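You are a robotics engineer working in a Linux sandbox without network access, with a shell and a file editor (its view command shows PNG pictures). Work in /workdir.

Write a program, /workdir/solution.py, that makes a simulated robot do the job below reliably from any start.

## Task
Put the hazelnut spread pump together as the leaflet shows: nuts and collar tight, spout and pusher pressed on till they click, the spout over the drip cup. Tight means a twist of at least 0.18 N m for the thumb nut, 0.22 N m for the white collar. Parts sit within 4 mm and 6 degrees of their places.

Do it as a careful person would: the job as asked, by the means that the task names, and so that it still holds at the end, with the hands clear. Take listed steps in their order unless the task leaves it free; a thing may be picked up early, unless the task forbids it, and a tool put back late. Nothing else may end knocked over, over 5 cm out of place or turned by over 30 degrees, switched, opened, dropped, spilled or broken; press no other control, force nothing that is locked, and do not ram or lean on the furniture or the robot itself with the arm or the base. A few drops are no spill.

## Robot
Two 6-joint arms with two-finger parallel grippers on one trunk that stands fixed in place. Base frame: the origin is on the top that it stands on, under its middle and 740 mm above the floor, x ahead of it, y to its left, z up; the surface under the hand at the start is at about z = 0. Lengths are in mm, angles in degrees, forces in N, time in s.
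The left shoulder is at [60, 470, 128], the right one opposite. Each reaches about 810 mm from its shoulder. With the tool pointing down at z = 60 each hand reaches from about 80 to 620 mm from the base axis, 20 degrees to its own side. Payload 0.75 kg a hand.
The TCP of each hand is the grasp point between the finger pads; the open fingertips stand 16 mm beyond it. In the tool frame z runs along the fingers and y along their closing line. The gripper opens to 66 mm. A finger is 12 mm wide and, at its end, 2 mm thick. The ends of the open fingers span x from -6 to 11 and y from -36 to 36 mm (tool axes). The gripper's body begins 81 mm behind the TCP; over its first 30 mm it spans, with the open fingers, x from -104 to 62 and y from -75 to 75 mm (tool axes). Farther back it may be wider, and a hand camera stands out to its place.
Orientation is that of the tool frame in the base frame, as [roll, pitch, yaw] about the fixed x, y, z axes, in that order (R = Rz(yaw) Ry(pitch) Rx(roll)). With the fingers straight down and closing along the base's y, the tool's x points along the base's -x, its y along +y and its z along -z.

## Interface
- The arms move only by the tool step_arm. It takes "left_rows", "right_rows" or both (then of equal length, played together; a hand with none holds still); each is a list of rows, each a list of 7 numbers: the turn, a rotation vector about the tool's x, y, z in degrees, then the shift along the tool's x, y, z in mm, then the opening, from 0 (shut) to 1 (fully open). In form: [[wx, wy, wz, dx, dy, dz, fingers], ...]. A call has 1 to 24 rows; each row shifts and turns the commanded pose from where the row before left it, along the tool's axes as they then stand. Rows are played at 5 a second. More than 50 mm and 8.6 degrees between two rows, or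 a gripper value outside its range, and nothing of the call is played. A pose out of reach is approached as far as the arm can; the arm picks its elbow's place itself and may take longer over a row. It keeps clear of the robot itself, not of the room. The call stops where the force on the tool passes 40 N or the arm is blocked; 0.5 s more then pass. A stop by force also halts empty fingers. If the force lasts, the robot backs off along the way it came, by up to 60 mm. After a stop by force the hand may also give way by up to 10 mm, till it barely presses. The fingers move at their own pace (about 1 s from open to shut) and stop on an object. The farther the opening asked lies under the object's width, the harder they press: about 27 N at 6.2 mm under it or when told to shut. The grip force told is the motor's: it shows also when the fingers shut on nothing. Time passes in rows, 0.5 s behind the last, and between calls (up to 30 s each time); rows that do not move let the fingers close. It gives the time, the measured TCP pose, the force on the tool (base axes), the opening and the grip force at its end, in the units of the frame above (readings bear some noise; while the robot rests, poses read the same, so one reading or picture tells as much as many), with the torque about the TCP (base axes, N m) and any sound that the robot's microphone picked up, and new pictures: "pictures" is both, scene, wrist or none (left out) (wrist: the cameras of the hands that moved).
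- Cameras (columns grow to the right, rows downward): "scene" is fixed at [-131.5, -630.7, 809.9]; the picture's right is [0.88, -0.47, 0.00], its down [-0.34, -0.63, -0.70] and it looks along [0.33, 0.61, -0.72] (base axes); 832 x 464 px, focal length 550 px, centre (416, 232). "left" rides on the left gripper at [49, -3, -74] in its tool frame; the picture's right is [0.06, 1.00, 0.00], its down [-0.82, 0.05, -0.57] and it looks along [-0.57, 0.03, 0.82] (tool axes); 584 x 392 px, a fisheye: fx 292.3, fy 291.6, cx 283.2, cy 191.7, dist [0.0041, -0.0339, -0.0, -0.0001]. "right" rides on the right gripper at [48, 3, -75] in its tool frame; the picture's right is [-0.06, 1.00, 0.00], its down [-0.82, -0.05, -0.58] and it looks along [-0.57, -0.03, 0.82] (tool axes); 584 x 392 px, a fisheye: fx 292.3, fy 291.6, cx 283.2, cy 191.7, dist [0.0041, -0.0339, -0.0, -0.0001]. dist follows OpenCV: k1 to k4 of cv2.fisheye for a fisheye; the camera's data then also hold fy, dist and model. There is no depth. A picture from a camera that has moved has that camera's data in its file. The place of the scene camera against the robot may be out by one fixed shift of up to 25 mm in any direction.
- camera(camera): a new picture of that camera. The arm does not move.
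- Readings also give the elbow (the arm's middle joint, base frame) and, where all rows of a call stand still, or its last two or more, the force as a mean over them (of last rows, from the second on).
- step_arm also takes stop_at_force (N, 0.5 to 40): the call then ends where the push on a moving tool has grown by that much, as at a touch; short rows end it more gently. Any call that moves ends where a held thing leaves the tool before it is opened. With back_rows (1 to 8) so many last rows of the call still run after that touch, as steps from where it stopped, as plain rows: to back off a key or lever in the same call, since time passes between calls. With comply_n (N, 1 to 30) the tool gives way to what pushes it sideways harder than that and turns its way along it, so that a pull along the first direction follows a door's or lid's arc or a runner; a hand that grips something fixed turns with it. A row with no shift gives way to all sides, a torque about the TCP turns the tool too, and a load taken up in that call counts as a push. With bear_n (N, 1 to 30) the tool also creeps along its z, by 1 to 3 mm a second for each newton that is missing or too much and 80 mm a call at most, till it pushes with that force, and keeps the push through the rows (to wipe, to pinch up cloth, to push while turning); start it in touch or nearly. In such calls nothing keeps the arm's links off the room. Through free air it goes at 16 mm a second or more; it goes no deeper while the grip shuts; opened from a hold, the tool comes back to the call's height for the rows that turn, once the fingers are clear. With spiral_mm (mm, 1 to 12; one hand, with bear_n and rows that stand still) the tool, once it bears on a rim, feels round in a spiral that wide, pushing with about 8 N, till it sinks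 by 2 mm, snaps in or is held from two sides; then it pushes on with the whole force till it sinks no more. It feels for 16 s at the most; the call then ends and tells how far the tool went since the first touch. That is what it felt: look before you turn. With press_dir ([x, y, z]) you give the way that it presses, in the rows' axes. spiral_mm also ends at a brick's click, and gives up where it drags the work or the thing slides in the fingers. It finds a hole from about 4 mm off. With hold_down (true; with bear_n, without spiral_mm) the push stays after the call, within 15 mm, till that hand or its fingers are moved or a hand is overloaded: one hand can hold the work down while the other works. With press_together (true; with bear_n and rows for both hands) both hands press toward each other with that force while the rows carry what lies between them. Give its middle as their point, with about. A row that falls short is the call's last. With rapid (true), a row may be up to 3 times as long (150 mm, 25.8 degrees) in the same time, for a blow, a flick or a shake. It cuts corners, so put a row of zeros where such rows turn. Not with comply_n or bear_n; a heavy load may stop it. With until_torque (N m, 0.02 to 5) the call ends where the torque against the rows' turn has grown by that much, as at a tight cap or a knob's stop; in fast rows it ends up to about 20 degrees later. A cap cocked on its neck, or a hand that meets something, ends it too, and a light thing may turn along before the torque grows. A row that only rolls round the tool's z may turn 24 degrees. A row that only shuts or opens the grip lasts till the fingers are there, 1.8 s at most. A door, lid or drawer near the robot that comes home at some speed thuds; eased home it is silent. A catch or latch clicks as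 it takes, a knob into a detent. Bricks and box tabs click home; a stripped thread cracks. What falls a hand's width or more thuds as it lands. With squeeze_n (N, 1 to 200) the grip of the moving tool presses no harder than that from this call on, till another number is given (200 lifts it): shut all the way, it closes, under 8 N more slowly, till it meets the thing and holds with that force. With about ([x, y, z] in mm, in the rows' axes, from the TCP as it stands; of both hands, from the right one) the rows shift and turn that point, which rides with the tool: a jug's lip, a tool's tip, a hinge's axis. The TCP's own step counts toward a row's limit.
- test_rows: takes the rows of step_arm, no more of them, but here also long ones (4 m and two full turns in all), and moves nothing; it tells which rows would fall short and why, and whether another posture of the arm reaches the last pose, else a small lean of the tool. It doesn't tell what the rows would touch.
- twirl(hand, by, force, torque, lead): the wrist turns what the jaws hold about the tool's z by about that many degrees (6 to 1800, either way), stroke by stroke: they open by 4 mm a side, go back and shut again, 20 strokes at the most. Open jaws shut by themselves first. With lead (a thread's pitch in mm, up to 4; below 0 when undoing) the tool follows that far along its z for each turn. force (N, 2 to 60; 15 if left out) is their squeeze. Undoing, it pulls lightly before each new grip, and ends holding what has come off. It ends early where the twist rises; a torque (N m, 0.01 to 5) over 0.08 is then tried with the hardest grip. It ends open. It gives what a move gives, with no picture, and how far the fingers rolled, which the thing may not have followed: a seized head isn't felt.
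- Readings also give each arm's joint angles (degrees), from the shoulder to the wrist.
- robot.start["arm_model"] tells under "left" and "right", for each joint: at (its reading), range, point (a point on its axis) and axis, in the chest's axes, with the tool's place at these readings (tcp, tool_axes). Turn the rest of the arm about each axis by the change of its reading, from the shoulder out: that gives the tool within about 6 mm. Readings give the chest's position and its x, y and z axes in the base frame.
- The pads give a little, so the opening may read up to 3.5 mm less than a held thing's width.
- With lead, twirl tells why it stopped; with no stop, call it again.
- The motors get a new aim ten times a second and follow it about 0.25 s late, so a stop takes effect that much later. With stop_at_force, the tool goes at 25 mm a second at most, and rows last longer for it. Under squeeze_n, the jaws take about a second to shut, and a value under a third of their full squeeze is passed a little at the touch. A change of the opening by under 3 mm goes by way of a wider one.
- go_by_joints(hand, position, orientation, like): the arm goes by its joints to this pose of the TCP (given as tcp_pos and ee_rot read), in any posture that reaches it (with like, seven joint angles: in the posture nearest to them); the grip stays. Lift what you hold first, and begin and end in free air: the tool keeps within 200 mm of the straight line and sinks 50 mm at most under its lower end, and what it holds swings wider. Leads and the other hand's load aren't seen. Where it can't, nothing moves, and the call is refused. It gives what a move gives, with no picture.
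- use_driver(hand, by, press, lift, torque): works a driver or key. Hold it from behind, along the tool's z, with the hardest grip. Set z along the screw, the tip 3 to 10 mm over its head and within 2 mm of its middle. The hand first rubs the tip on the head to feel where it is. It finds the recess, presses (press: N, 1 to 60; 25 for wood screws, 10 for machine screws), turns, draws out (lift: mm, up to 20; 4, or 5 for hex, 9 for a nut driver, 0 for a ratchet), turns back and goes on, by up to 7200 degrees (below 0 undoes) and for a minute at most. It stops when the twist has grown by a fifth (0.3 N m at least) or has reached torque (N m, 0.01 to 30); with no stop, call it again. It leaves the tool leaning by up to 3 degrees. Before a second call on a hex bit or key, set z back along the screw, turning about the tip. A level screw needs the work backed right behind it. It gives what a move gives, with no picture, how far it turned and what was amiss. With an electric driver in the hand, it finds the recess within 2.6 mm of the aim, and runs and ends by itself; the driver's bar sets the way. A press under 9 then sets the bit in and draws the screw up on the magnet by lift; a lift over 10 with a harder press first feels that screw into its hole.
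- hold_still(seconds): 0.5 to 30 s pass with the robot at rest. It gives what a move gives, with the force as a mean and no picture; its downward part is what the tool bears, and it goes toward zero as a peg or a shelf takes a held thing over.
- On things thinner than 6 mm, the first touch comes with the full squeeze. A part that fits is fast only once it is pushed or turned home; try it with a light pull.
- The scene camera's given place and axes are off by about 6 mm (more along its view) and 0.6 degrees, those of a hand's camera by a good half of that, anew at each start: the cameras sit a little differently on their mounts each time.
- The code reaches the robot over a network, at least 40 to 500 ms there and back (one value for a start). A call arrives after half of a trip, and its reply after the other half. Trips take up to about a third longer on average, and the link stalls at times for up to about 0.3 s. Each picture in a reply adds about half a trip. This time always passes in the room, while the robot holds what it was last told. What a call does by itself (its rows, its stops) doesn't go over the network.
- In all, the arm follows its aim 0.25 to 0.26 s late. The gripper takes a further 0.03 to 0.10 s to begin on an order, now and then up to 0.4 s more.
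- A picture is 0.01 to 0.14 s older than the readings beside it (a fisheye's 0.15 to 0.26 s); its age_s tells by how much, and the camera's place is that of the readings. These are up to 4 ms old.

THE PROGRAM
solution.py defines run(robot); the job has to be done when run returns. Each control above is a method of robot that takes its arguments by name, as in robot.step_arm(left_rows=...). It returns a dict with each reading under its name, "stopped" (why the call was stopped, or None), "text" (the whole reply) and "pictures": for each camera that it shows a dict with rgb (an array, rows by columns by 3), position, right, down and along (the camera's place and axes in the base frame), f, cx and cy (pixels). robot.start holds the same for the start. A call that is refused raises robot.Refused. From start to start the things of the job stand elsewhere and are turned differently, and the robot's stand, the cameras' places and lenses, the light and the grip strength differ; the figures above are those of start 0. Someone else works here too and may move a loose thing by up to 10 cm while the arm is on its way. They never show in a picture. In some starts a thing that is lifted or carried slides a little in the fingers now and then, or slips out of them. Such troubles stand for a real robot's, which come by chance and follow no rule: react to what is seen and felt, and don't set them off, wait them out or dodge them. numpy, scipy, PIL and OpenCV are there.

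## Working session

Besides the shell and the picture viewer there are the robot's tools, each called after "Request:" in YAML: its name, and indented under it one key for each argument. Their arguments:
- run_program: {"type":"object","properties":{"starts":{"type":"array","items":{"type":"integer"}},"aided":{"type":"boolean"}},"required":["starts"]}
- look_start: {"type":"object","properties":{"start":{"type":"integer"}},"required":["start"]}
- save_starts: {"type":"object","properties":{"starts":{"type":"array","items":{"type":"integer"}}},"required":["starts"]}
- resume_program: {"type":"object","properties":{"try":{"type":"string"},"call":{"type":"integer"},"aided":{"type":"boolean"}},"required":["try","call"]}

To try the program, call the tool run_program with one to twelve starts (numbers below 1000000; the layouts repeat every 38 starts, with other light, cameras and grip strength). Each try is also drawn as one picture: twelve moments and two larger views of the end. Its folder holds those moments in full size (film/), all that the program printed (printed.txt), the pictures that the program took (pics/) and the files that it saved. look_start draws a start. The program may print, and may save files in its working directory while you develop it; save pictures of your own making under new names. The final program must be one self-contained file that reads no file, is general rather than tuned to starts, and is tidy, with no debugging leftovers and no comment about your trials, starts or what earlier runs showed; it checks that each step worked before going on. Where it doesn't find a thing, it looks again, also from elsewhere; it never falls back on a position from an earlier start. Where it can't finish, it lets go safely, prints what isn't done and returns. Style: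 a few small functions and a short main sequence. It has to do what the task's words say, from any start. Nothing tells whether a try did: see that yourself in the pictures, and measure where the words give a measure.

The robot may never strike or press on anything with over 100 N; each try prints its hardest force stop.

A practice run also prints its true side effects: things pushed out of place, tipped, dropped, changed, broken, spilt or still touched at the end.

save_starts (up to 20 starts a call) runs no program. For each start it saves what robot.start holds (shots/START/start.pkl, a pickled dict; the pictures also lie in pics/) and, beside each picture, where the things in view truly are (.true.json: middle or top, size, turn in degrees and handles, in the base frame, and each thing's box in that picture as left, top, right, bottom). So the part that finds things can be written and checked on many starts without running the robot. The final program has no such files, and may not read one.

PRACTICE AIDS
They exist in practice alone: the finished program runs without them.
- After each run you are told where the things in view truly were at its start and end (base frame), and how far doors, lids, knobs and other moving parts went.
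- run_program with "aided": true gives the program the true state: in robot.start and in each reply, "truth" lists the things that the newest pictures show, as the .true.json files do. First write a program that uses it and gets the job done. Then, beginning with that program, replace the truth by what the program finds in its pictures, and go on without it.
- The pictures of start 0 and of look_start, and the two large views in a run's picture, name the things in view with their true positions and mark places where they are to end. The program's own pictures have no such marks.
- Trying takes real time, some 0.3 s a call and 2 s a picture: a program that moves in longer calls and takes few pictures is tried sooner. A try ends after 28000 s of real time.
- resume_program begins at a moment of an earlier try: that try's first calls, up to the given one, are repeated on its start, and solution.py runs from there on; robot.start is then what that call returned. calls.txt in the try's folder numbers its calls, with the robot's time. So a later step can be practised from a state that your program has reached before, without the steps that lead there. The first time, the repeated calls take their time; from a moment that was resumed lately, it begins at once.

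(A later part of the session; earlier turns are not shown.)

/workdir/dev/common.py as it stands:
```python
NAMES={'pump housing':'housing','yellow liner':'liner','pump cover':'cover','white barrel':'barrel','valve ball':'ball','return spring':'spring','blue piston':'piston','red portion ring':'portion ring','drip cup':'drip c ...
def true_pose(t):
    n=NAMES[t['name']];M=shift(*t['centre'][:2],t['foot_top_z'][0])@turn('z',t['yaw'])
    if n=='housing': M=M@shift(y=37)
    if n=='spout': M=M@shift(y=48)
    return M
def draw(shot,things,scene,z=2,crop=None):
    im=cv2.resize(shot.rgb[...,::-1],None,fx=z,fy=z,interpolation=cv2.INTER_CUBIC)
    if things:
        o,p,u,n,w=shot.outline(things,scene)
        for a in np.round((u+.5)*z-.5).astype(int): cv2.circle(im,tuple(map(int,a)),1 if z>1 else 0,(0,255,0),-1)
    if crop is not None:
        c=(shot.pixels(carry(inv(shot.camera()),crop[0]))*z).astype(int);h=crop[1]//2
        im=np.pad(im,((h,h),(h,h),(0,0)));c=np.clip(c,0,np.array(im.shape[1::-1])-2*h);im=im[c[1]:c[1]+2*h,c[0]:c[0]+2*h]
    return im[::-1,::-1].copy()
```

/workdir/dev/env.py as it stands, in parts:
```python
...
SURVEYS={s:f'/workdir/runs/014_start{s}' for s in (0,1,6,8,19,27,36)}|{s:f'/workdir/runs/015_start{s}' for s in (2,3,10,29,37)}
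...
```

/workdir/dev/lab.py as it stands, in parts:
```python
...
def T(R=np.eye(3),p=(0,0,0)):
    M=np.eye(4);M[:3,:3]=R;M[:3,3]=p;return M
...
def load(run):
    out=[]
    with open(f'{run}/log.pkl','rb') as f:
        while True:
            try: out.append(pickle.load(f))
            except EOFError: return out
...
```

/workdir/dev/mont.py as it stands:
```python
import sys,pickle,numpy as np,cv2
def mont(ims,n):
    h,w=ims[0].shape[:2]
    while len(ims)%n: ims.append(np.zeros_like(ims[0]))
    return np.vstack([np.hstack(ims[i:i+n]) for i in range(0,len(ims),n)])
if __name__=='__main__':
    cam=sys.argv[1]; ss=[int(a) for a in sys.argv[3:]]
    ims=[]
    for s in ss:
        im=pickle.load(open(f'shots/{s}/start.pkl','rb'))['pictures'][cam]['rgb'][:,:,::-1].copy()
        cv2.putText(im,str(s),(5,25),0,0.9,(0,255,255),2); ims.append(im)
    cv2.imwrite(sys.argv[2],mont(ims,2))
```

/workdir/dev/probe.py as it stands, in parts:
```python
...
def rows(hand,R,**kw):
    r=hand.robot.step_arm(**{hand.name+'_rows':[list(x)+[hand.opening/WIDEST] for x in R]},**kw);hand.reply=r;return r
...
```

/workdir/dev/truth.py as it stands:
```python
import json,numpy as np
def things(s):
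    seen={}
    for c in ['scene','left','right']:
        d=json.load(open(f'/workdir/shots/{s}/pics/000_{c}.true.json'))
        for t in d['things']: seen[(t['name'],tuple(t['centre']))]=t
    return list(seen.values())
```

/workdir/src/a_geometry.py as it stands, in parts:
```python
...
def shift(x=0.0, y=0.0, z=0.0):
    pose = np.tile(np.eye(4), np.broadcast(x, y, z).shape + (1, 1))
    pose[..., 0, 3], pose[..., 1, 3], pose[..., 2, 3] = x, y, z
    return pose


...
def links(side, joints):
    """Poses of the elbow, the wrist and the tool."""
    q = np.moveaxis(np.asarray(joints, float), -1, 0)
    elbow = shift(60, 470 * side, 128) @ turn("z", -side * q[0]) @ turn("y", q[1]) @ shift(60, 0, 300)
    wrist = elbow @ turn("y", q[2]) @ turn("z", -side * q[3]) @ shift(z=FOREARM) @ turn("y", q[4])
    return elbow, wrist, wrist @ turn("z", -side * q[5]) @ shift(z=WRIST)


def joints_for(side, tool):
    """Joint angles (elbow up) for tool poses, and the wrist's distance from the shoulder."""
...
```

```bash
cd /workdir; ls runs | tail -5; cat runs/026*/printed.txt | cut -c1-260; ls runs/026*; cat dev/mech.py | head -120
```

```text
022_start0
023_start0
024_start0
025_start0
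026_start0
[4] == drip cup 1.91 left (array([ 23.4,  -0.4, 134.6,   5.5,  41.8, -44.5]), np.float64(287.34984561341844)) (array([ 64.8,  29.9,  86.2,   1.3,  58.6, -23.9]), np.float64(480.72045305555565)) lean 8.0
[12] <1>   pump 0.67 [ 0.2  0.2  0.2 -0.4  0.1  0.5] | mine-true [ 1.7 -4.1 -0.1] tilt 0.2/0
[12] <2>   pump 0.67 [ 0.2  0.2  0.2 -0.4  0.1  0.5] | mine-true [ 1.7 -4.1 -0.1] tilt 0.2/0
[16] <3>   on table 0.44 [-0.6 -0.9  0. ] | mine-true [ 4.2 -3.5 -0.1] tilt 0.0/0
[18] <4>   on table 0.4 [ 1.1 -1.7 -0. ] | mine-true [ 5.3 -5.3 -0.1] tilt 0.0/0
[22] settled 4 0.84 0.03 -0.05
[23] <5>   on table 0.37 [-0.3  0.4  0. ] | mine-true [ 5.  -4.9 -0.1] tilt 0.0/0
[26] <6>   load 0.51 1.9 [ 0.3 -0.6 -0.3 -0.1 -1.   1.1] | mine-true [ 5.8 -5.5 -0.3] tilt 1.7/4
[31] <7>   load 0.53 1.9 [ 0.9  0.8 -0.1  0.5 -0.9 -2.2] | rel: mine [  -0.6 -103.2   41.9] tilt 1.4 true [  -1.8 -102.2   40. ] tilt 3 yaw -180.0 z [29.0, 51.0]
[31] <8>   over 0.57 [ 0.  -0.   0.  -0.3  0.3  0.1] | rel: mine [  -0.3 -103.5   41.8] tilt 1.4 true [  -1.8 -102.2   40. ] tilt 3 yaw -180.0 z [29.0, 51.0]
[47]     lower 9.24 0 -11.1 [-0.2  0.2] [-2.0, 3.6, -0.5]
[48]     lower 9.5 0 -9.04 [0.4 0.2] [0.1, 2.4, 0.6]
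[49]     lower 8.79 0 -7.72 [ 0.2 -0.9] [-4.9, 11.8, -0.5]
[50]     lower 8.38 0 -6.14 [ 0.1 -0.7] [-2.0, 5.0, 2.2]
[51]     lower 8.27 0 -4.28 [ 0.7 -1.8] [0.6, -3.1, 3.4]
[52]     lower 6.71 0 -3.67 [-0.3 -1.9] [0.2, -2.2, 3.2]
[53]     lower 5.81 0 -2.57 [-0.7 -1.3] [0.8, -1.4, 3.4]
[54]     lower 1.97 0 -4.36 [-1.2 -0.1] [-4.9, 6.9, 1.7]
[55]     lower 1.87 1.89 -2.46 [-1.1 -0.2] [-2.4, 2.4, 4.0]
[56]     lower 0.88 2.81 -1.44 [-0.9 -0.7] [-2.0, 2.8, 5.4]
[57]     lower 0.43 4.31 0.07 [-0.7 -1. ] [-3.3, 3.5, 8.5]
[58] <9>   load 0.44 2.2 [ 0.4 -2.4 -0.7  3.  -0.2 -3.3] | rel: mine [  -2.6 -103.1   18.9] tilt 2.3 true [  -0.7 -101.3   16. ] tilt 0 yaw -180.0 z [7.0, 25.0]
[61] <10>   pump 0.58 [-0.1 -0.1  0.2  0.2  0.1 -0.5] | rel: mine [  -0.4 -102.2   18.5] tilt 1.1 true [  -1.7 -101.2   16. ] tilt 0 yaw -180.0 z [7.0, 25.0]
saved step0.pkl at call 61
[61] == liner 1.56 left (array([ 43.1,   9.8, 105.4,   0.7,  59.4, -20.4]), np.float64(412.373896359904)) (array([ 56.2,  31.8,  68.2,   1.9,  75.2, -31.4]), np.float64(532.4851139240452)) lean 8.0
[69] <11>   pump 0.62 [-0.3  0.  -0.4  0.5 -0.3 -0. ] | rel: mine [  -1.9 -100.3   17.2] tilt 0.5 true [  -1.7 -101.2   16. ] tilt 0 yaw -180.0 z [7.0, 25.0]
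[69] <12>   pump 0.62 [-0.3  0.  -0.4  0.5 -0.3 -0. ] | rel: mine [  -1.9 -100.3   17.2] tilt 0.5 true [  -1.7 -101.2   16. ] tilt 0 yaw -180.0 z [7.0, 25.0]
[73] <13>   on table 0.55 [-0.3  0.6  0. ] | mine-true [ 3.7 -4.4 -0.5] tilt 0.0/0
[75] <14>   on table 0.57 [ 0.2 -0.1  0. ] | mine-true [ 3.9 -4.4 -0.5] tilt 0.0/0
[79] settled 4 0.75 0.83 -0.6
[80] <15>   on table 0.54 [-0.2 -0.1  0. ] | mine-true [ 3.7 -4.5 -0.5] tilt 0.0/0
[83] <16>   load 0.47 2.9 [-0.  -0.2  0.3 -2.7  0.5  1.4] | mine-true [ 4.3 -4.  -2.6] tilt 2.1/2
[88] <17>   load 0.48 3.0 [ 0.1  0.  -0.  -0.1  0.2 -0.8] | rel: mine [  1.6   0.9 126.6] tilt 3.2 true [  1.9   0.  128. ] tilt 3 yaw 157.0 z [79.0, 178.0]
[88] <18>   over 0.64 [ 0.   0.  -0.  -0.2 -0.   0. ] | rel: mine [  1.7   1.  126.6] tilt 3.2 true [  1.9   0.  128. ] tilt 3 yaw 157.0 z [79.0, 178.0]
[94] settled 6 0.41 0.2 -13.15
[94]     lower 74.2 0 -13.15 [-0.1 -0.4] [11.1, -15.1, 2.8]
[95]     lower 72.12 0 -13.48 [1.  1.1] [7.1, -9.8, 0.4]
[96]     lower 71.31 0 -12.27 [0.5 0.8] [9.9, -14.2, 2.9]
[97]     lower 68.34 0 -13.25 [0.6 0.4] [8.7, -14.2, 2.8]
[98]     lower 65.51 0 -14.07 [0.2 0.7] [10.5, -15.4, 3.4]
[99]     lower 65.23 1.69 -12.44 [0.4 0. ] [9.2, -13.4, 2.8]
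[100]     lower 64.63 3.03 -11.05 [0.1 0. ] [8.5, -13.1, 2.7]
[101]     lower 61.94 2.06 -11.66 [-0.1  0.4] [8.9, -14.3, 2.7]
[102]     lower 62.05 4.19 -9.72 [ 0.4 -0.5] [9.2, -12.6, 2.6]
[103]     lower 63.29 4.19 -8.5 [ 0.4 -0.6] [3.1, -4.6, -1.1]
[104]     lower 65.29 4.19 -6.67 [ 0.8 -1.1] [6.8, -10.8, 3.3]
[105]     lower 68.71 4.19 -3.34 [ 0.7 -1. ] [6.4, -8.1, 2.7]
[106]     lower 70.85 4.19 -1.31 [ 2.5 -0.1] [5.4, -6.9, 3.4]
Traceback (most recent call last):
  File "solution.py", line 5, in run
    for i in range(9): do(b,i)
                       ~~^^^^^
  File "<string>", line 49, in do
  File "/workdir/src/i_job.py", line 48, in insert
    lower(hand, target_of(bench, step, seat), step.entry, step.end)
    ~~~~~^^^^^^^^^^^^^^^^^^^^^^^^^^^^^^^^^^^^^^^^^^^^^^^^^^^^^^^^^^
  File "/workdir/src/h_handling.py", line 45, in lower
    raise Trouble(f"the {part.name} does not go in")
<run_path>.Trouble: the liner does not go in
calls.txt
film
film.png
log.pkl
n001.jpg
n002.jpg
n003.jpg
n004.jpg
n005.jpg
n006.jpg
n007.jpg
n008.jpg
n009.jpg
n010.jpg
n011.jpg
n012.jpg
n013.jpg
n014.jpg
n015.jpg
n016.jpg
n017.jpg
n018.jpg
pics
printed.txt
solution.py
step0.pkl
"""Mechanics probes on start 0 with a known calibration."""
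from lab import *
np.set_printoptions(precision=1,suppress=True,linewidth=200)
CAL={'left':([-0.66,0.1,0.03,2.02,-2.19,2.25],[-6.67,1.63,0.05]),'right':([-0.72,-0.18,0.09,2.15,1.6,1.44],[5.5,-2.32,-1.04])}
def up(M,z): return T(p=(0,0,z))@M
def mv(M,d): return T(p=d)@M
class Hand:
    def __init__(s,robot,h):
        s.robot=robot;s.h=h;s.r=robot.start;s.aim=pose(s.r,h);s.g=s.r[h+'_finger_gap']/66 if s.r[h+'_gripper_force']<2 else 0;s.g=min(1,max(0,s.g));s.bias=np.zeros(6)
        s.off,s.base=map(np.array,CAL[h]);s.goal=s.M
    def fk(s,q): return T(p=s.base)@fk(s.h,q+s.off)
    def ik(s,M):
        q=ik(s.h,T(p=-s.base)@M);assert ok(q),(M,q);return q-s.off
    @property
    def q(s): return ik(s.h,pose(s.r,s.h))
    @property
    def M(s): return s.fk(s.q)
    def azim(s,p): return np.degrees(np.arctan2(p[1]-470*SIDE[s.h],p[0]-60))
    def state(s,tag='',ref=None):
        r=s.r;h=s.h;ref=s.goal if ref is None else ref
        print(f"[{r['time']:.1f}] {tag}: at",s.M[:3,3],'err',s.M[:3,3]-ref[:3,3],rotvec(s.M[:3,:3]@ref[:3,:3].T),'F',np.array(r.get(h+'_mean force',r[h+'_ft_force'])),'T',r[h+'_ft_torque'],'gap',r[h+'_finger_gap'],r[h+'_gripper_force'],r['stopped'],
          *[l for l in r['text'].split('\n') if not l.startswith(('left','right','chest','time','truth','stop'))])
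    def rows(s,qs):
        rows=[]
        for q in qs:
            M=fk(s.h,q+s.bias);D=inv(s.aim)@M;v=rotvec(D[:3,:3]);n=int(max(1,np.ceil(np.linalg.norm(v)/8.5),np.ceil(np.linalg.norm(D[:3,3])/49)));A=s.aim
            for i in range(1,n+1):
                N=A@T(rv(v*i/n),D[:3,3]*i/n);E=inv(s.aim)@N;rows.append([*map(float,rotvec(E[:3,:3])),*map(float,E[:3,3]),float(s.g)]);s.aim=N
        return rows
    def send(s,rows,still=2,pictures=None,**kw):
        rows=rows+[[0,0,0,0,0,0,float(s.g)]]*still
        while rows:
            k=dict(kw)
            if len(rows)<=24 and pictures: k['pictures']=pictures
            s.r=s.robot.step_arm(**{s.h+'_rows':rows[:24]},**k);rows=rows[24:]
            if s.r['stopped']: s.sync();break
        return s.r
    def sync(s): s.aim=fk(s.h,s.q+s.bias);s.goal=s.M
    def line(s,M,step=30,**kw):
        A=s.goal;v=rotvec(A[:3,:3].T@M[:3,:3]);d=M[:3,3]-A[:3,3]
        n=int(max(1,np.ceil(np.linalg.norm(d)/step),np.ceil(np.linalg.norm(v)/7)));s.goal=M
        return s.send(s.rows([s.ik(T(A[:3,:3]@rv(v*i/n),A[:3,3]+d*i/n)) for i in range(1,n+1)]),**kw)
    def jgo(s,M,**kw):
        q0,q1=s.ik(s.goal),s.ik(M);n=1
        while True:
            Ms=[s.fk(q0+(q1-q0)*i/n) for i in range(n+1)]
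            if all(np.linalg.norm(a[:3,3]-b[:3,3])<42 and np.linalg.norm(rotvec(a[:3,:3].T@b[:3,:3]))<8 for a,b in zip(Ms,Ms[1:])):break
            n+=1
        s.goal=M;return s.send(s.rows([q0+(q1-q0)*i/n for i in range(1,n+1)]),**kw)
    def high(s,A,z):
        B=A.copy();B[2,3]=max(z,A[2,3])
        while not ok(ik(s.h,mv(B,-s.base))) or np.linalg.norm(B[:3,3]-L3*B[:3,2]-(60,470*SIDE[s.h],128))>590: B[:2,3]+=.01*((60,470*SIDE[s.h])-B[:2,3])
        return B
    def hop(s,M,z=230,**kw):
        s.line(s.high(s.goal,z),still=0);s.jgo(s.high(M,z),still=0);return s.line(M,**kw)
    def grip(s,g,**kw): s.g=g;return s.send([],still=1,**kw)
    def settle(s,M,n=4,tol=.5,show=False,D=(1.2,2.2,1.8,2,1.5,1.5),**kw):
        q=s.ik(M);d=np.where(s.ik(up(M,-2))-q<-1e-3,-1,1)*np.array(D);s.goal=M
        for i in range(n):
            s.send(s.rows([q-d,q-d,q-d*.6,q-d*.3,q]),**kw);e=s.q-q
            if show: print('   ',np.round(e,2).tolist(),s.M[:3,3]-M[:3,3])
            if np.linalg.norm((s.M[:3,3]-M[:3,3])*(1,1,.3))<tol and abs(e).max()<.6: break
            if i<n-1: s.bias-=e
    def creep(s,M,n=4,tol=.5,show=False,gain=.8):
        q=s.ik(M);s.goal=M
        for i in range(n):
            s.bias-=gain*(s.q-q);s.send(s.rows([q]))
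            if show: print('   ',np.round(s.q-q,2).tolist(),s.M[:3,3]-M[:3,3])
            if np.linalg.norm((s.M[:3,3]-M[:3,3])*(1,1,.3))<tol: break
def truth(r,*names):
    for t in r.get('truth',[]):
        if not names or any(n in t['name'] for n in names): print('    truth',t['name'],t['centre'],t['yaw'],t['tilt'],{k:v for k,v in t.items() if k not in('size','name','centre','yaw','tilt','foot_top_z')} or '')
HOUS=T(rz(-84),(352,30,0))@T(p=(0,37,0))
TH={}
for f in pickle.load(open('/workdir/runs/005_start0/fit2.pkl','rb')):
    for t,M in zip(f['things'],f['frames']): TH.setdefault(t['name'].split()[-1],{})[tuple(t['centre'])]=M
TH={k:list(v.values()) for k,v in TH.items()}
HOUS=TH['housing'][0]
def now(r,name,k=0):
    t=[t for t in r['truth'] if name in t['name']][k];M=T(rz(t['yaw']),(*t['centre'][:2],0))
    if name=='spout': M=M@T(p=(0,48,0))
    for A in TH[name]:
        if np.linalg.norm(A[:2,3]-M[:2,3])<3: return A
    print('moved',name,M[:2,3]);return M
def pick(A,name,G,g0=1,k=0,z=230,**kw):
    A.g=g0
    A.hop(up(TH[name][k]@G,60),z=z,pictures='wrist');P=TH[name][k]
    if name!='nut' and any(name in t['name'] for t in A.r['truth']): P=now(A.r,name,k)
    A.line(up(P@G,25),step=10);A.creep(up(P@G,20),n=3,tol=1);A.line(up(P@G,5),step=5);A.creep(up(P@G,2),n=2,tol=1);A.creep(P@G,n=1);A.state('at '+name)
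    A.grip(0,**kw);A.send([],pictures='wrist');A.state('gripped');G2=inv(P)@A.M;G2[:3,3]-=G2[:3,1]*(G2[:3,1]@(G2[:3,3]-G[:3,3]))
    A.line(up(A.goal,60),pictures='wrist');A.state('lifted');truth(A.r,name)
    return G2
def over(A,M,z=260):
    A.hop(up(M,25),z=z);A.line(up(M,12),step=3)
    for d in (9,6,4,2,1,0): A.creep(up(M,d),n=1,gain=.7)
    A.creep(M,n=3,tol=.7,gain=.6) if np.linalg.norm((A.M-M)[:2,3])>.7 else 0
    A.send([],pictures='wrist');A.state('hover')
def see(robot,h,*names): 
    r=robot.camera(camera=h);truth(r,*names)
def view(A,p,az,tilt,dist):
    M=tool((0,0,0),az,tilt);C=M@T(np.array([[0,-.82,-.57],[1,0,0],[0,-.57,.82]]),(49,0,-74))
    M[:3,3]=np.array(p)-dist*C[:3,2]-C[:3,3];return M
def align(A,M,d0=12):
    A.line(up(M,d0+10),step=8);A.line(up(M,d0),step=3)
    for d in np.linspace(d0,0,5)[1:]: A.creep(up(M,d),n=1,gain=.7)
    for i in range(3):
        if np.linalg.norm((A.M-M)[:2,3])<.6: break
        A.creep(up(M,-.5*i),n=1,gain=.6)
def insert(A,M,entry,push=4,z=260,name='',deep=12):
    A.hop(up(M,entry+30),z=z)
    for i,o in enumerate([(0,0),(0,0),(1.5,0),(-.75,1.3),(-.75,-1.3),(-2,0),(1,1.8),(1,-1.8)]):
        N=mv(M,(*o,0));align(A,up(N,entry+4));A.state('hover',up(N,entry))
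        if i==0: A.send([],pictures='wrist');truth(A.r,name)
        A.line(up(N,entry-deep),step=3);A.state('in?',up(N,entry))
        if (A.M-M)[2,3]<entry-3 or entry<4: break
    A.line(up(N,-push),step=6,pictures='wrist');A.state('down',M);truth(A.r,name)
def leave(A,g,name,z=70):
    A.grip(g);A.line(up(A.goal,z),step=15,pictures='wrist');truth(A.r,name)
```

View /workdir/start0/pics/000_scene.png

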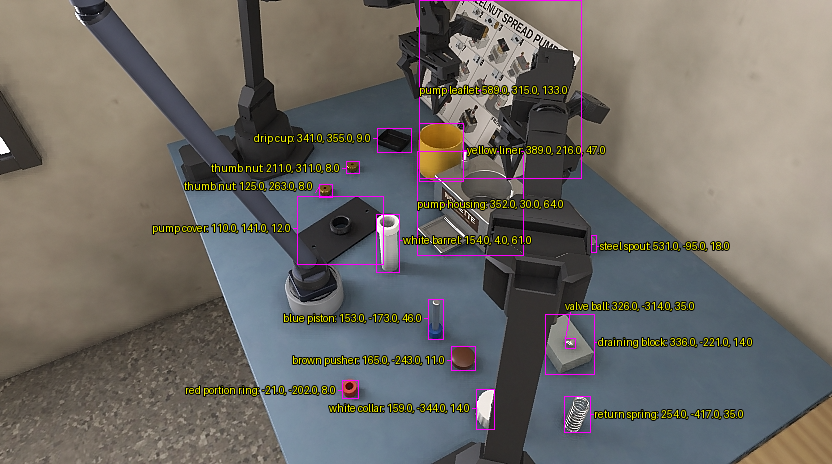

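```bash
cd /workdir/dev; cat lab.py | sed -n 1,40p; cat > t_log.py <<'E'
from env import *
import sys
L=load('/workdir/runs/'+sys.argv[1]);a,b=int(sys.argv[2]),int(sys.argv[3])
for i,(n,kw,r) in enumerate(L):
    if a<=i<=b:
        h=sys.argv[4]
        k={x:(len(v) if x.endswith('rows') else v) for x,v in kw.items() if x not in('like',)} if kw else ''
        print(i,n,k,r.get('time'),r.get(h+'_tcp_pos'),r.get(h+'_joint angles'),r.get(h+'_ft_force'),r.get('stopped'),' | '.join(l for l in r['text'].split('\n') if not l.startswith(('left_','right_','chest','time','truth')))[:200])
E
OMP_NUM_THREADS=1 python3 t_log.py 026_start0 81 95 left
```

```text
"""Scratch helpers for probes (not part of the final program)."""
import numpy as np, pickle, cv2, time
from scipy.spatial.transform import Rotation as Rot
SIDE={'left':1,'right':-1}
def rv(v): return cv2.Rodrigues(np.radians(np.asarray(v,float)))[0]
def rx(a): return rv([a,0,0])
def ry(a): return rv([0,a,0])
def rz(a): return rv([0,0,a])
def rotvec(R): return np.degrees(Rot.from_matrix(R).as_rotvec())
def T(R=np.eye(3),p=(0,0,0)):
    M=np.eye(4);M[:3,:3]=R;M[:3,3]=p;return M
inv=np.linalg.inv
L1,L2,L3,BEND=305.94,300.,199.7,11.31
LIM=np.array([[-175,175],[-104,70],[2,178],[-175,175],[-105,126],[-175,175]],float)
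def chain(h,q):
    s=SIDE[h];out=[]
    M=T(rz(-s*q[0]),(60,470*s,128));out.append(M)
    M=M@T(ry(q[1]));out.append(M)
    M=M@T(ry(q[2]),(60,0,300));out.append(M)
    M=M@T(rz(-s*q[3]));out.append(M)
    M=M@T(ry(q[4]),(0,0,L2));out.append(M)
    M=M@T(rz(-s*q[5]));out.append(M)
    out.append(M@T(p=(0,0,L3)))
    return out
def fk(h,q): return chain(h,q)[-1]
def ik(h,M):
    s=SIDE[h];w=M[:3,3]-L3*M[:3,2]-(60,470*s,128)
    r=np.hypot(w[0],w[1]);d=np.linalg.norm(w)
    if d>L1+L2-.01 or d<20: return None
    az=np.degrees(np.arctan2(w[1],w[0]))
    a=np.degrees(np.arctan2(r,w[2])-np.arccos((L1**2+d*d-L2**2)/(2*L1*d)))
    e=180-np.degrees(np.arccos((L1**2+L2**2-d*d)/(2*L1*L2)))
    q1,q2=a-BEND,e+BEND
    W=(rz(az)@ry(q1+q2)).T@M[:3,:3]
    return np.array([-s*az,q1,q2,-s*np.degrees(np.arctan2(W[1,2],W[0,2])),np.degrees(np.arccos(W[2,2])),-s*np.degrees(np.arctan2(W[2,1],-W[2,0]))])
def ok(q): return q is not None and np.all(q>LIM[:,0]+1) and np.all(q<LIM[:,1]-1)
def tool(p,az,tilt,roll=0):
    """fingers lean by tilt toward azimuth az; camera behind."""
    return T(rz(az)@ry(180-tilt)@rz(roll),p)
def pose(r,h): return T(Rot.from_euler('xyz',r[h+'_ee_rot'],degrees=True).as_matrix(),r[h+'_tcp_pos'])
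81 step_arm {'left_rows': 2, 'squeeze_n': 200} 112.0 [351.1, 194.5, 87.2] [43.1, 9.9, 0.0, 105.2, 0.9, 59.6, -20.5] [0.6, -2.1, 7.2] None left joints allow a turn about the tool's z of: [150.0, -190.0]
82 step_arm {'left_rows': 8} 114.2 [350.0, 195.3, 119.1] [43.0, 8.9, 0.0, 100.0, 0.8, 68.2, -20.4] [-1.1, 1.3, -6.6] None left joints allow a turn about the tool's z of: [150.0, -190.0]
83 camera {'camera': 'left'} None None None None None taken
84 step_arm {'left_rows': 4} 116.0 [355.2, 191.9, 233.5] [43.1, 6.8, 0.0, 80.4, 0.4, 89.6, -19.3] [-0.9, 1.2, -6.2] None left joints allow a turn about the tool's z of: [150.0, -190.0]
85 go_by_joints {'hand': 'left', 'position': [351.61798793904995, 196.09381154958928, 253.38109655391935], 'orientation': [178.48408813418027, 5.2892905792654865, 118.048414020264]} 116.8 [354.4, 193.0, 237.5] [43.1, 6.4, 0.0, 80.2, 0.3, 89.9, -19.0] [5.8, -6.0, -0.1] None 
86 step_arm {'left_rows': 11} 119.6 [345.5, 38.1, 246.1] [55.7, 37.4, 0.0, 30.1, 2.1, 109.4, -29.2] [-10.2, 16.0, -11.2] None left joints allow a turn about the tool's z of: [140.0, -200.0]
87 step_arm {'left_rows': 5} 121.1 [347.2, 32.1, 169.5] [56.0, 34.9, 0.0, 49.6, 2.1, 94.2, -30.3] [12.1, -15.2, 3.9] None left joints allow a turn about the tool's z of: [140.0, -200.0]
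88 camera {'camera': 'left'} None None None None None taken
89 step_arm {'left_rows': 6} 123.4 [346.0, 33.4, 215.0] [56.0, 35.2, 0.0, 40.2, 2.1, 101.8, -30.3] [-8.4, 12.2, -8.8] None left joints allow a turn about the tool's z of: [140.0, -200.0]
90 step_arm {'left_rows': 10} 126.0 [345.5, 34.7, 175.1] [56.0, 32.1, 0.0, 53.3, 2.0, 91.3, -30.4] [10.0, -16.0, 3.3] None left joints allow a turn about the tool's z of: [140.0, -200.0]
91 step_arm {'left_rows': 3} 127.1 [344.7, 35.3, 182.5] [56.0, 31.1, 0.0, 53.6, 2.0, 91.0, -31.2] [3.5, -6.3, -1.8] None left joints allow a turn about the tool's z of: [140.0, -200.0]
92 step_arm {'left_rows': 4} 128.5 [344.9, 35.1, 180.6] [56.0, 31.0, 0.0, 54.1, 2.0, 90.4, -31.2] [9.7, -14.3, 3.8] None left joints allow a turn about the tool's z of: [140.0, -200.0]
93 step_arm {'left_rows': 3} 129.7 [344.4, 35.6, 176.9] [56.0, 30.8, 0.0, 55.3, 2.0, 89.6, -31.3] [8.5, -12.6, 1.8] None left joints allow a turn about the tool's z of: [140.0, -200.0]
94 step_arm {'left_rows': 3} 130.9 [344.5, 35.7, 175.4] [56.0, 30.7, 0.0, 55.7, 2.1, 89.2, -31.4] [11.1, -15.1, 2.8] None left joints allow a turn about the tool's z of: [140.0, -200.0]
95 step_arm {'left_rows': 3} 132.0 [345.1, 37.0, 173.1] [56.0, 30.5, 0.0, 56.5, 1.7, 88.6, -31.4] [7.1, -9.8, 0.4] None left joints allow a turn about the tool's z of: [140.0, -200.0]
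```

```bash
cd /workdir/dev; cat > t_tau.py <<'E'
from env import *
import sys
def taus(side,r,h):
    P=shift(*r[h+'_tcp_pos']);P[:3,:3]=Rotation.from_euler('xyz',r[h+'_ee_rot'],degrees=True).as_matrix()
    q=joints_for(side,P)[0];F=np.array(r[h+'_ft_force']);T=np.array(r[h+'_ft_torque'])*1000;out=[]
    for i in range(6):
        d=np.zeros(6);d[i]=.01;Q=links(side,q+d)[2];P0=links(side,q)[2]
        dp=(Q[:3,3]-P0[:3,3])/np.radians(.01);dw=Rotation.from_matrix(Q[:3,:3]@P0[:3,:3].T).as_rotvec()/np.radians(.01)
        out.append((F@dp+T@dw)/1000)
    el=links(side,q)[0]
    return q,np.array(out),norm((P-el)[:2,3])
if __name__=='__main__':
  if sys.argv[1]=='all':
    for s,run in SURVEYS.items():
        L=load(run)
        for h,side in SIDES.items():
            prev=None;rows=[]
            for n,kw,r in L:
                if 'time' not in r: continue
                q,t,lev=taus(side,r,h)
                if prev is not None and abs(q-prev).max()>3: rows.append(np.r_[q-prev,t])
                prev=q
            R=np.array(rows);print(s,h,*[f"j{i}: {np.median(R[R[:,i]>4,6+i]):.2f}/{np.median(R[R[:,i]<-4,6+i]):.2f}" for i in range(6)])
  else:
    L=load('/workdir/runs/'+sys.argv[1]);a,b=int(sys.argv[2]),int(sys.argv[3]);h=sys.argv[4];prev=None
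    for i,(n,kw,r) in enumerate(L):
        if a<=i<=b and 'time' in r:
            q,t,lev=taus(SIDES[h],r,h)
            print(i,r[h+'_tcp_pos'][2],'dq',np.round(q-prev,1) if prev is not None else '','tau',t,'push %.1f'%(-t[2]/lev*1000),'Fz',r[h+'_ft_force'][2],r.get(h+'_mean force',''));prev=q
E
OMP_NUM_THREADS=1 python3 t_tau.py 026_start0 26 106 left; OMP_NUM_THREADS=1 python3 t_tau.py all
```

```text
27 173.6 dq  tau [ 0.38  1.84  1.34  0.22 -0.48 -0.02] push -4.4 Fz -6.6 
28 176.2 dq [-0.  -0.4 -0.2 -0.3  0.4  0.5] tau [-0.28  1.27  0.9  -0.2  -0.49 -0.02] push -3.0 Fz -5.0 
29 178.7 dq [ 41.4  37.9 -49.1  -2.7   9.8  17.5] tau [ 0.02  1.02  2.68  0.06  1.72 -0.04] push -8.5 Fz -3.2 [-4.84, 10.02, -3.83]
30 52.8 dq [  0.    4.6  17.1  -0.  -22.5  -1. ] tau [-0.11 -1.59 -1.4  -0.05 -0.19 -0.01] push 4.7 Fz 3.5 [0.83, -2.47, 3.2]
32 42.6 dq [-0.   0.4  1.4 -0.2 -2.6  0. ] tau [ 0.38 -1.57 -1.6   0.17 -0.38  0.  ] push 5.4 Fz 3.2 [1.32, -2.49, 3.46]
33 38.9 dq [-0.   0.2  0.4  0.  -0.7 -0. ] tau [-0.17 -1.56 -1.55 -0.01 -0.34  0.02] push 5.3 Fz 3.2 [0.98, -2.34, 3.87]
34 35.6 dq [ 0.   0.1  0.6 -0.2 -1.2 -0.1] tau [-0.03 -1.59 -1.47  0.06 -0.28  0.03] push 5.0 Fz 3.3 [1.18, -2.44, 3.73]
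35 32.1 dq [ 0.   0.   0.7  0.  -0.8  0.3] tau [ 1.09 -1.98 -2.42  0.29 -0.84 -0.08] push 8.3 Fz 3.5 [1.19, -3.03, 3.59]
36 31.6 dq [-0.  -0.   0.1  0.1 -0.1 -0.1] tau [ 0.21 -1.47 -1.7   0.07 -0.5  -0.04] push 5.8 Fz 2.8 [1.33, -3.2, 2.85]
37 30.1 dq [ 0.   0.2 -0.1 -0.2  0.1  0. ] tau [-0.09  0.49  2.72 -0.    1.57 -0.04] push -9.4 Fz 0.3 [-3.89, 8.19, 0.4]
38 37.8 dq [ 0.  -0.  -1.7 -0.   4.1  0.1] tau [ 0.25  2.61  1.73  0.13  0.04 -0.02] push -6.1 Fz -5.7 [-1.06, 1.52, -6.13]
39 38.9 dq [ 0.  -0.  -0.1  0.2 -1.6  0. ] tau [ 0.11  1.05 -0.92 -0.   -0.9  -0.  ] push 3.1 Fz -2.7 [2.88, -6.39, -2.53]
40 37.2 dq [-0.  -0.2  0.7  0.  -0.8 -0. ] tau [-0.06  0.05 -3.51 -0.04 -2.4  -0.  ] push 12.0 Fz -2.1 [5.15, -12.34, -1.65]
41 36.2 dq [-0.   0.   0.2 -0.  -0.4 -0. ] tau [ 0.15 -0.05 -3.13  0.03 -2.08  0.02] push 10.7 Fz -1.6 [4.69, -11.31, -1.04]
42 35.2 dq [-0.  -0.1  0.4  0.1 -0.4 -0.2] tau [ 0.2  -0.33 -3.32 -0.01 -2.11 -0.04] push 11.4 Fz -1.1 [4.35, -11.09, -0.47]
43 35.4 dq [-0.  -0.   0.1 -0.  -0.4 -0.6] tau [ 0.41 -0.42 -3.23  0.12 -2.04  0.01] push 11.0 Fz -0.9 [3.85, -9.26, -0.68]
44 35.5 dq [-0.  -0.  -0.  -0.1  0.1  0.3] tau [-0.43  0.48 -0.06 -0.08 -0.37  0.01] push 0.2 Fz -1.6 [0.76, -0.93, -2.36]
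45 35.5 dq [ 0.  -0.   0.   0.1 -0.3  0.3] tau [ 0.36 -0.76 -2.82  0.06 -1.58 -0.07] push 9.6 Fz 0.3 [3.9, -7.14, 0.06]
46 35.5 dq [-0.  -0.   0.   0.2  0.2  0. ] tau [-0.11  1.06  1.66 -0.11  0.61 -0.04] push -5.7 Fz -1.9 [-0.65, 1.39, -1.42]
47 35.7 dq [-0.   0.  -0.1  0.   0.  -0. ] tau [0.14 0.5  1.35 0.04 0.7  0.01] push -4.6 Fz -0.5 [-1.73, 3.63, -1.17]
48 35.8 dq [ 0.2 -0.  -0.  -0.6 -0.1  0.5] tau [-0.51  0.16  0.77 -0.16  0.67 -0.03] push -2.6 Fz 0.6 [-0.87, 3.16, 0.29]
49 35.1 dq [ 0.   0.1 -0.1  0.2 -0.1 -0.4] tau [-0.23  1.21  4.08 -0.12  2.32 -0.03] push -13.9 Fz -0.5 [-1.78, 4.08, 0.97]
50 34.7 dq [ 0.   0.1 -0.  -0.   0.1  0. ] tau [-0.09 -0.34  1.35 -0.11  1.26 -0.06] push -4.6 Fz 2.2 [-2.27, 5.34, 1.7]
51 34.5 dq [-0.  -0.   0.1  0.1 -0.5 -0. ] tau [ 0.38 -1.72 -1.75  0.09 -0.44 -0.01] push 6.0 Fz 3.4 [0.42, -1.44, 3.35]
52 33.1 dq [-0.   0.2 -0.1  0.4  0.1 -0.2] tau [ 0.34 -1.76 -1.6   0.11 -0.46  0.03] push 5.5 Fz 3.2 [-0.35, 0.68, 2.05]
53 32.2 dq [ 0.  -0.   0.3 -0.  -0.2  0. ] tau [-0.09 -1.58 -1.28 -0.04 -0.15  0.02] push 4.4 Fz 3.4 [0.56, -2.87, 3.36]
54 28.5 dq [ 0.   0.5 -0.1 -0.1  0.3  0. ] tau [ 0.71 -0.2   2.06  0.25  1.42  0.05] push -7.1 Fz 1.7 [-4.05, 6.46, 1.14]
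55 28.4 dq [-0.   0.   0.   0.  -0.  -0.1] tau [ 0.54 -1.51  0.03  0.14  0.69  0.03] push -0.1 Fz 4.0 [-2.15, 2.58, 3.87]
56 27.4 dq [-0.   0.1 -0.   0.  -0.2 -0. ] tau [ 0.31 -2.1  -0.23 -0.03  0.78 -0.02] push 0.8 Fz 5.4 [-1.98, 2.35, 5.29]
57 26.9 dq [ 0.   0.   0.1 -0.1 -0.2  0.1] tau [ 0.67 -3.34 -0.57  0.07  1.11  0.05] push 2.0 Fz 8.5 [-2.68, 3.65, 7.21]
59 26.6 dq [-0.4  0.1 -0.1 -0.1 -0.4 -0.1] tau [-0.53 -1.95  0.66 -0.18  1.04  0.04] push -2.3 Fz 4.9 [-1.54, 4.16, 5.87]
60 48.5 dq [ 0.2 -1.  -3.  -0.2  7.   0.2] tau [-0.38  2.51  1.04 -0.23 -0.41 -0.01] push -3.6 Fz -5.8 [0.19, 0.3, -5.4]
62 154.4 dq [  0.3  -4.2 -14.   -0.2  18.1   1.1] tau [-0.44  2.52  1.58 -0.1  -0.07  0.01] push -5.1 Fz -5.5 
63 157.7 dq [ 0.  -0.  -0.6 -0.1  1.1  0.1] tau [0.05 2.6  2.16 0.04 0.35 0.07] push -7.0 Fz -5.9 
64 186.7 dq [ -9.1   6.4 -16.1   2.3   8.6  -8.6] tau [0.54 2.34 4.63 0.07 3.15 0.02] push -14.8 Fz -6.8 [-8.92, 13.35, -6.12]
65 186.8 dq [-0.   0.1 -0.1 -0.   0.1  0.1] tau [0.56 1.62 3.63 0.09 2.56 0.02] push -11.6 Fz -5.1 [-9.13, 12.71, -5.82]
66 186.6 dq [-3.4  5.4 -9.3  0.4  4.3 -2.8] tau [ 0.23  1.99  3.96 -0.01  3.11  0.  ] push -12.9 Fz -5.8 [-10.87, 13.86, -6.38]
68 172.6 dq [ 6.7 -7.4 15.4 -0.7 -6.6  6. ] tau [-0.6  -0.84 -4.07 -0.17 -3.17 -0.03] push 13.2 Fz 3.7 [9.05, -14.35, 4.26]
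70 172.7 dq [ 0.  -0.4  0.6  0.  -0.7  0. ] tau [-0.   -0.6  -3.85  0.07 -3.07 -0.01] push 12.5 Fz 3.2 [9.06, -14.7, 4.11]
71 172.9 dq [ 0.  -0.  -0.   0.   0.  -0.1] tau [-0.63  0.24 -1.46 -0.22 -1.43 -0.01] push 4.7 Fz 0.4 
72 167.9 dq [-16.3 -22.1  34.1  -1.1 -12.8   7.3] tau [ 0.44 -0.28 -3.41  0.29 -2.11  0.02] push 11.1 Fz 2.4 [7.42, -7.98, 2.15]
74 129.7 dq [-0.3  0.   7.6 -0.  -9.   0. ] tau [ 0.28 -1.11 -1.97  0.14 -0.63  0.  ] push 6.5 Fz 3.4 [1.77, -2.81, 3.26]
76 97.2 dq [ 0.1  2.   4.   0.  -6.3  0.1] tau [-0.56 -1.62 -1.73 -0.22 -0.25  0.02] push 5.9 Fz 4.5 [1.7, -0.82, 4.17]
77 92.6 dq [-0.   0.3  0.6  0.4 -1.2 -0.1] tau [ 0.1  -1.22 -1.53  0.01 -0.31  0.01] push 5.2 Fz 3.4 [1.42, -1.59, 4.1]
78 89.0 dq [ 0.   0.5 -0.  -0.   0.  -0.4] tau [ 0.11 -1.19 -1.    0.03  0.04  0.01] push 3.5 Fz 3.5 [-0.29, -0.5, 3.29]
79 88.0 dq [-0.1  0.1  0.1  0.3 -0.5 -0.2] tau [ 0.42 -1.04 -1.07  0.11 -0.09 -0.01] push 3.7 Fz 3.0 [0.7, -1.65, 3.92]
81 87.2 dq [-0.1  0.1  0.   0.  -0.1 -0.1] tau [ 0.52 -2.73 -2.46  0.25 -0.27 -0.06] push 8.5 Fz 7.2 [1.05, -1.92, 5.03]
82 119.1 dq [ 0.  -1.1 -5.2 -0.1  8.6  0. ] tau [-0.12  2.46  2.25  0.02  0.21  0.05] push -7.6 Fz -6.6 [-0.9, 0.09, -6.89]
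84 233.5 dq [ -0.   -2.  -19.5  -0.4  21.3   1.1] tau [-0.06  2.21  2.05  0.    0.21 -0.04] push -6.6 Fz -6.2 
85 237.5 dq [ 0.1 -0.4 -0.2 -0.2  0.3  0.4] tau [ 0.21  0.73 -1.71  0.19 -1.88 -0.04] push 5.5 Fz -0.1 
86 246.1 dq [ 12.6  31.  -50.3   1.9  19.6 -10.2] tau [-0.19  3.38  4.65 -0.17  3.73  0.02] push -16.1 Fz -11.2 [-10.24, 15.18, -10.18]
87 169.5 dq [  0.2  -2.6  19.7  -0.1 -15.3  -1.2] tau [-0.93 -0.99 -4.25 -0.21 -3.64  0.01] push 14.0 Fz 3.9 [11.34, -16.15, 3.49]
89 215.0 dq [ 0.1  0.5 -9.7 -0.1  7.9  0.1] tau [ 0.18  3.08  4.25  0.07  2.81 -0.  ] push -14.2 Fz -8.8 [-7.77, 12.07, -8.16]
90 175.1 dq [ -0.   -3.1  13.2  -0.1 -10.6  -0.1] tau [ 0.18 -0.54 -4.04  0.26 -3.51  0.05] push 13.0 Fz 3.3 [10.71, -15.85, 3.72]
91 182.5 dq [ 0.  -1.1  0.4  0.1 -0.4 -0.9] tau [ 0.24  1.33 -0.66  0.1  -1.4   0.03] push 2.1 Fz -1.8 [7.67, -11.44, 1.23]
92 180.6 dq [-0.  -0.1  0.6  0.1 -0.6 -0.1] tau [-0.2  -0.82 -3.95 -0.03 -3.25  0.06] push 12.6 Fz 3.8 [10.44, -15.6, 3.72]
93 176.9 dq [ 0.  -0.2  1.  -0.1 -0.7  0. ] tau [-0.13  0.06 -3.02 -0.01 -2.8   0.03] push 9.6 Fz 1.8 [9.18, -13.99, 3.02]
94 175.4 dq [-0.  -0.   0.3  0.  -0.3 -0.1] tau [-0.55 -0.28 -3.96 -0.15 -3.48  0.03] push 12.6 Fz 2.8 [10.34, -15.22, 3.33]
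95 173.1 dq [-0.  -0.3  0.9 -0.3 -0.7 -0. ] tau [-0.31  0.42 -2.26 -0.12 -2.33  0.03] push 7.2 Fz 0.4 [10.25, -14.66, 3.18]
96 172.3 dq [ 0.1 -0.   0.2  0.  -0.3  0.6] tau [-0.23 -0.54 -3.91 -0.02 -3.29 -0.01] push 12.4 Fz 2.9 [9.62, -13.77, 3.37]
97 169.3 dq [-0.  -0.1  0.7  0.1 -0.7 -0.2] tau [ 0.27 -0.48 -3.72  0.1  -3.07  0.  ] push 11.8 Fz 2.8 [9.57, -13.88, 3.15]
98 166.5 dq [ 0.  -0.   0.5 -0.1 -0.5  0. ] tau [-0.19 -0.77 -4.34 -0.   -3.48  0.03] push 13.8 Fz 3.4 [10.63, -14.87, 2.86]
99 166.1 dq [ 0.  -0.1  0.3  0.  -0.4  0. ] tau [-0.15 -0.59 -3.75 -0.05 -3.04 -0.02] push 11.9 Fz 2.8 [9.78, -13.57, 3.18]
100 165.5 dq [ 0.  -0.   0.2 -0.  -0.1  0. ] tau [-0.02 -0.55 -3.59  0.04 -2.89  0.06] push 11.3 Fz 2.7 [9.56, -13.42, 3.16]
101 162.9 dq [-0.   0.   0.4  0.  -0.3 -0.1] tau [ 0.16 -0.5  -3.81  0.14 -3.08  0.05] push 12.1 Fz 2.7 [9.14, -13.86, 3.24]
102 162.8 dq [ 0.  -0.2  0.3 -0.  -0.5  0. ] tau [-0.42 -0.54 -3.6  -0.1  -2.88  0.02] push 11.3 Fz 2.6 [8.47, -12.39, 2.92]
103 164.0 dq [-0.  -0.1 -0.   0.1  0.1 -0.2] tau [-0.02  0.75 -0.75 -0.02 -1.1  -0.02] push 2.4 Fz -1.1 [2.45, -4.24, -1.6]
104 165.8 dq [ 0.  -0.2 -0.  -0.1 -0.1  0. ] tau [ 0.12 -0.92 -3.21  0.07 -2.29  0.01] push 10.1 Fz 3.3 [6.65, -10.21, 3.12]
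105 169.1 dq [-0.  -0.3 -0.1  0.   0.2  0. ] tau [-0.45 -0.74 -2.6  -0.15 -1.86 -0.02] push 8.1 Fz 2.7 [6.51, -9.09, 3.45]
106 171.1 dq [-0.2 -0.2 -0.   0.   0.  -0.2] tau [-0.35 -1.11 -2.47 -0.13 -1.52 -0.01] push 7.7 Fz 3.4 [5.56, -7.44, 3.58]
0 left j0: -0.43/0.31 j1: 0.98/0.04 j2: -2.35/3.22 j3: -0.24/0.12 j4: 1.20/-1.13 j5: -0.01/0.02
0 right j0: -0.57/0.32 j1: 0.50/0.25 j2: -2.17/2.80 j3: -0.22/0.14 j4: 0.99/-0.95 j5: -0.00/-0.00
1 left j0: -0.40/0.18 j1: 0.71/0.02 j2: -2.37/2.83 j3: -0.20/0.13 j4: 1.19/-1.00 j5: 0.01/-0.00
1 right j0: -0.31/0.36 j1: 0.90/0.08 j2: -2.49/3.08 j3: -0.36/0.24 j4: 1.07/-0.95 j5: 0.00/-0.01
6 left j0: -0.31/0.38 j1: 0.51/0.25 j2: -2.17/3.08 j3: -0.22/0.27 j4: 1.16/-1.12 j5: 0.00/-0.01
6 right j0: -0.52/0.34 j1: 0.87/-0.07 j2: -2.61/3.30 j3: -0.24/0.11 j4: 1.54/-1.21 j5: 0.00/-0.01
8 left j0: -0.30/0.30 j1: 0.48/0.03 j2: -2.71/3.03 j3: -0.19/0.11 j4: 1.41/-1.14 j5: -0.00/0.00
8 right j0: -0.40/0.26 j1: 0.69/0.09 j2: -2.49/3.10 j3: -0.12/0.13 j4: 0.81/-1.10 j5: -0.01/0.00
19 left j0: -0.34/0.37 j1: 0.29/0.02 j2: -2.17/2.49 j3: -0.29/0.11 j4: 0.51/-0.87 j5: -0.00/-0.00
19 right j0: -0.49/0.31 j1: 0.54/0.19 j2: -2.28/2.77 j3: -0.25/0.20 j4: -0.33/-0.96 j5: 0.02/-0.02
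27 left j0: -0.36/0.45 j1: 0.46/0.25 j2: -2.44/3.05 j3: -0.13/0.19 j4: 1.00/-1.18 j5: -0.00/0.03
27 right j0: -0.32/0.17 j1: 0.56/0.14 j2: -2.54/3.15 j3: -0.24/0.15 j4: 1.13/-1.27 j5: 0.03/-0.00
36 left j0: -0.26/0.25 j1: 0.55/0.16 j2: -2.28/2.69 j3: -0.27/0.14 j4: 0.89/-0.99 j5: 0.03/0.00
36 right j0: -0.38/0.23 j1: 0.56/-0.10 j2: -2.54/3.00 j3: -0.28/0.10 j4: 0.90/-1.08 j5: 0.01/0.02
2 left j0: -0.32/0.20 j1: 0.41/0.13 j2: -2.75/2.99 j3: -0.22/0.11 j4: 0.98/-1.26 j5: 0.00/0.00
2 right j0: -0.33/0.36 j1: 0.47/0.25 j2: -2.18/2.51 j3: -0.20/0.17 j4: -0.28/-0.99 j5: 0.00/0.01
3 left j0: -0.39/0.22 j1: 0.42/0.20 j2: -2.23/2.47 j3: -0.09/0.07 j4: -0.27/-1.23 j5: 0.02/0.00
3 right j0: -0.06/0.49 j1: 0.61/0.10 j2: -2.65/3.19 j3: -0.15/0.31 j4: -0.34/-1.19 j5: -0.00/-0.00
10 left j0: -0.41/0.30 j1: 0.48/0.28 j2: -2.30/2.56 j3: -0.34/0.25 j4: -0.33/-1.14 j5: 0.02/0.01
10 right j0: -0.25/0.30 j1: 0.47/0.10 j2: -2.40/2.66 j3: -0.20/0.20 j4: -0.32/-1.04 j5: 0.01/0.02
29 left j0: -0.22/0.25 j1: 0.58/0.07 j2: -2.52/3.36 j3: -0.37/0.21 j4: -0.09/-1.21 j5: 0.02/0.03
29 right j0: -0.39/0.29 j1: 0.72/0.17 j2: -2.36/2.92 j3: -0.23/0.07 j4: -0.21/-0.96 j5: -0.02/0.01
37 left j0: -0.28/0.34 j1: 0.64/-0.06 j2: -2.70/3.23 j3: -0.22/0.19 j4: -0.32/-1.18 j5: -0.01/0.02
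37 right j0: -0.32/0.40 j1: 0.22/0.18 j2: -2.35/2.33 j3: -0.26/0.15 j4: -1.54/-0.91 j5: 0.01/0.00
```

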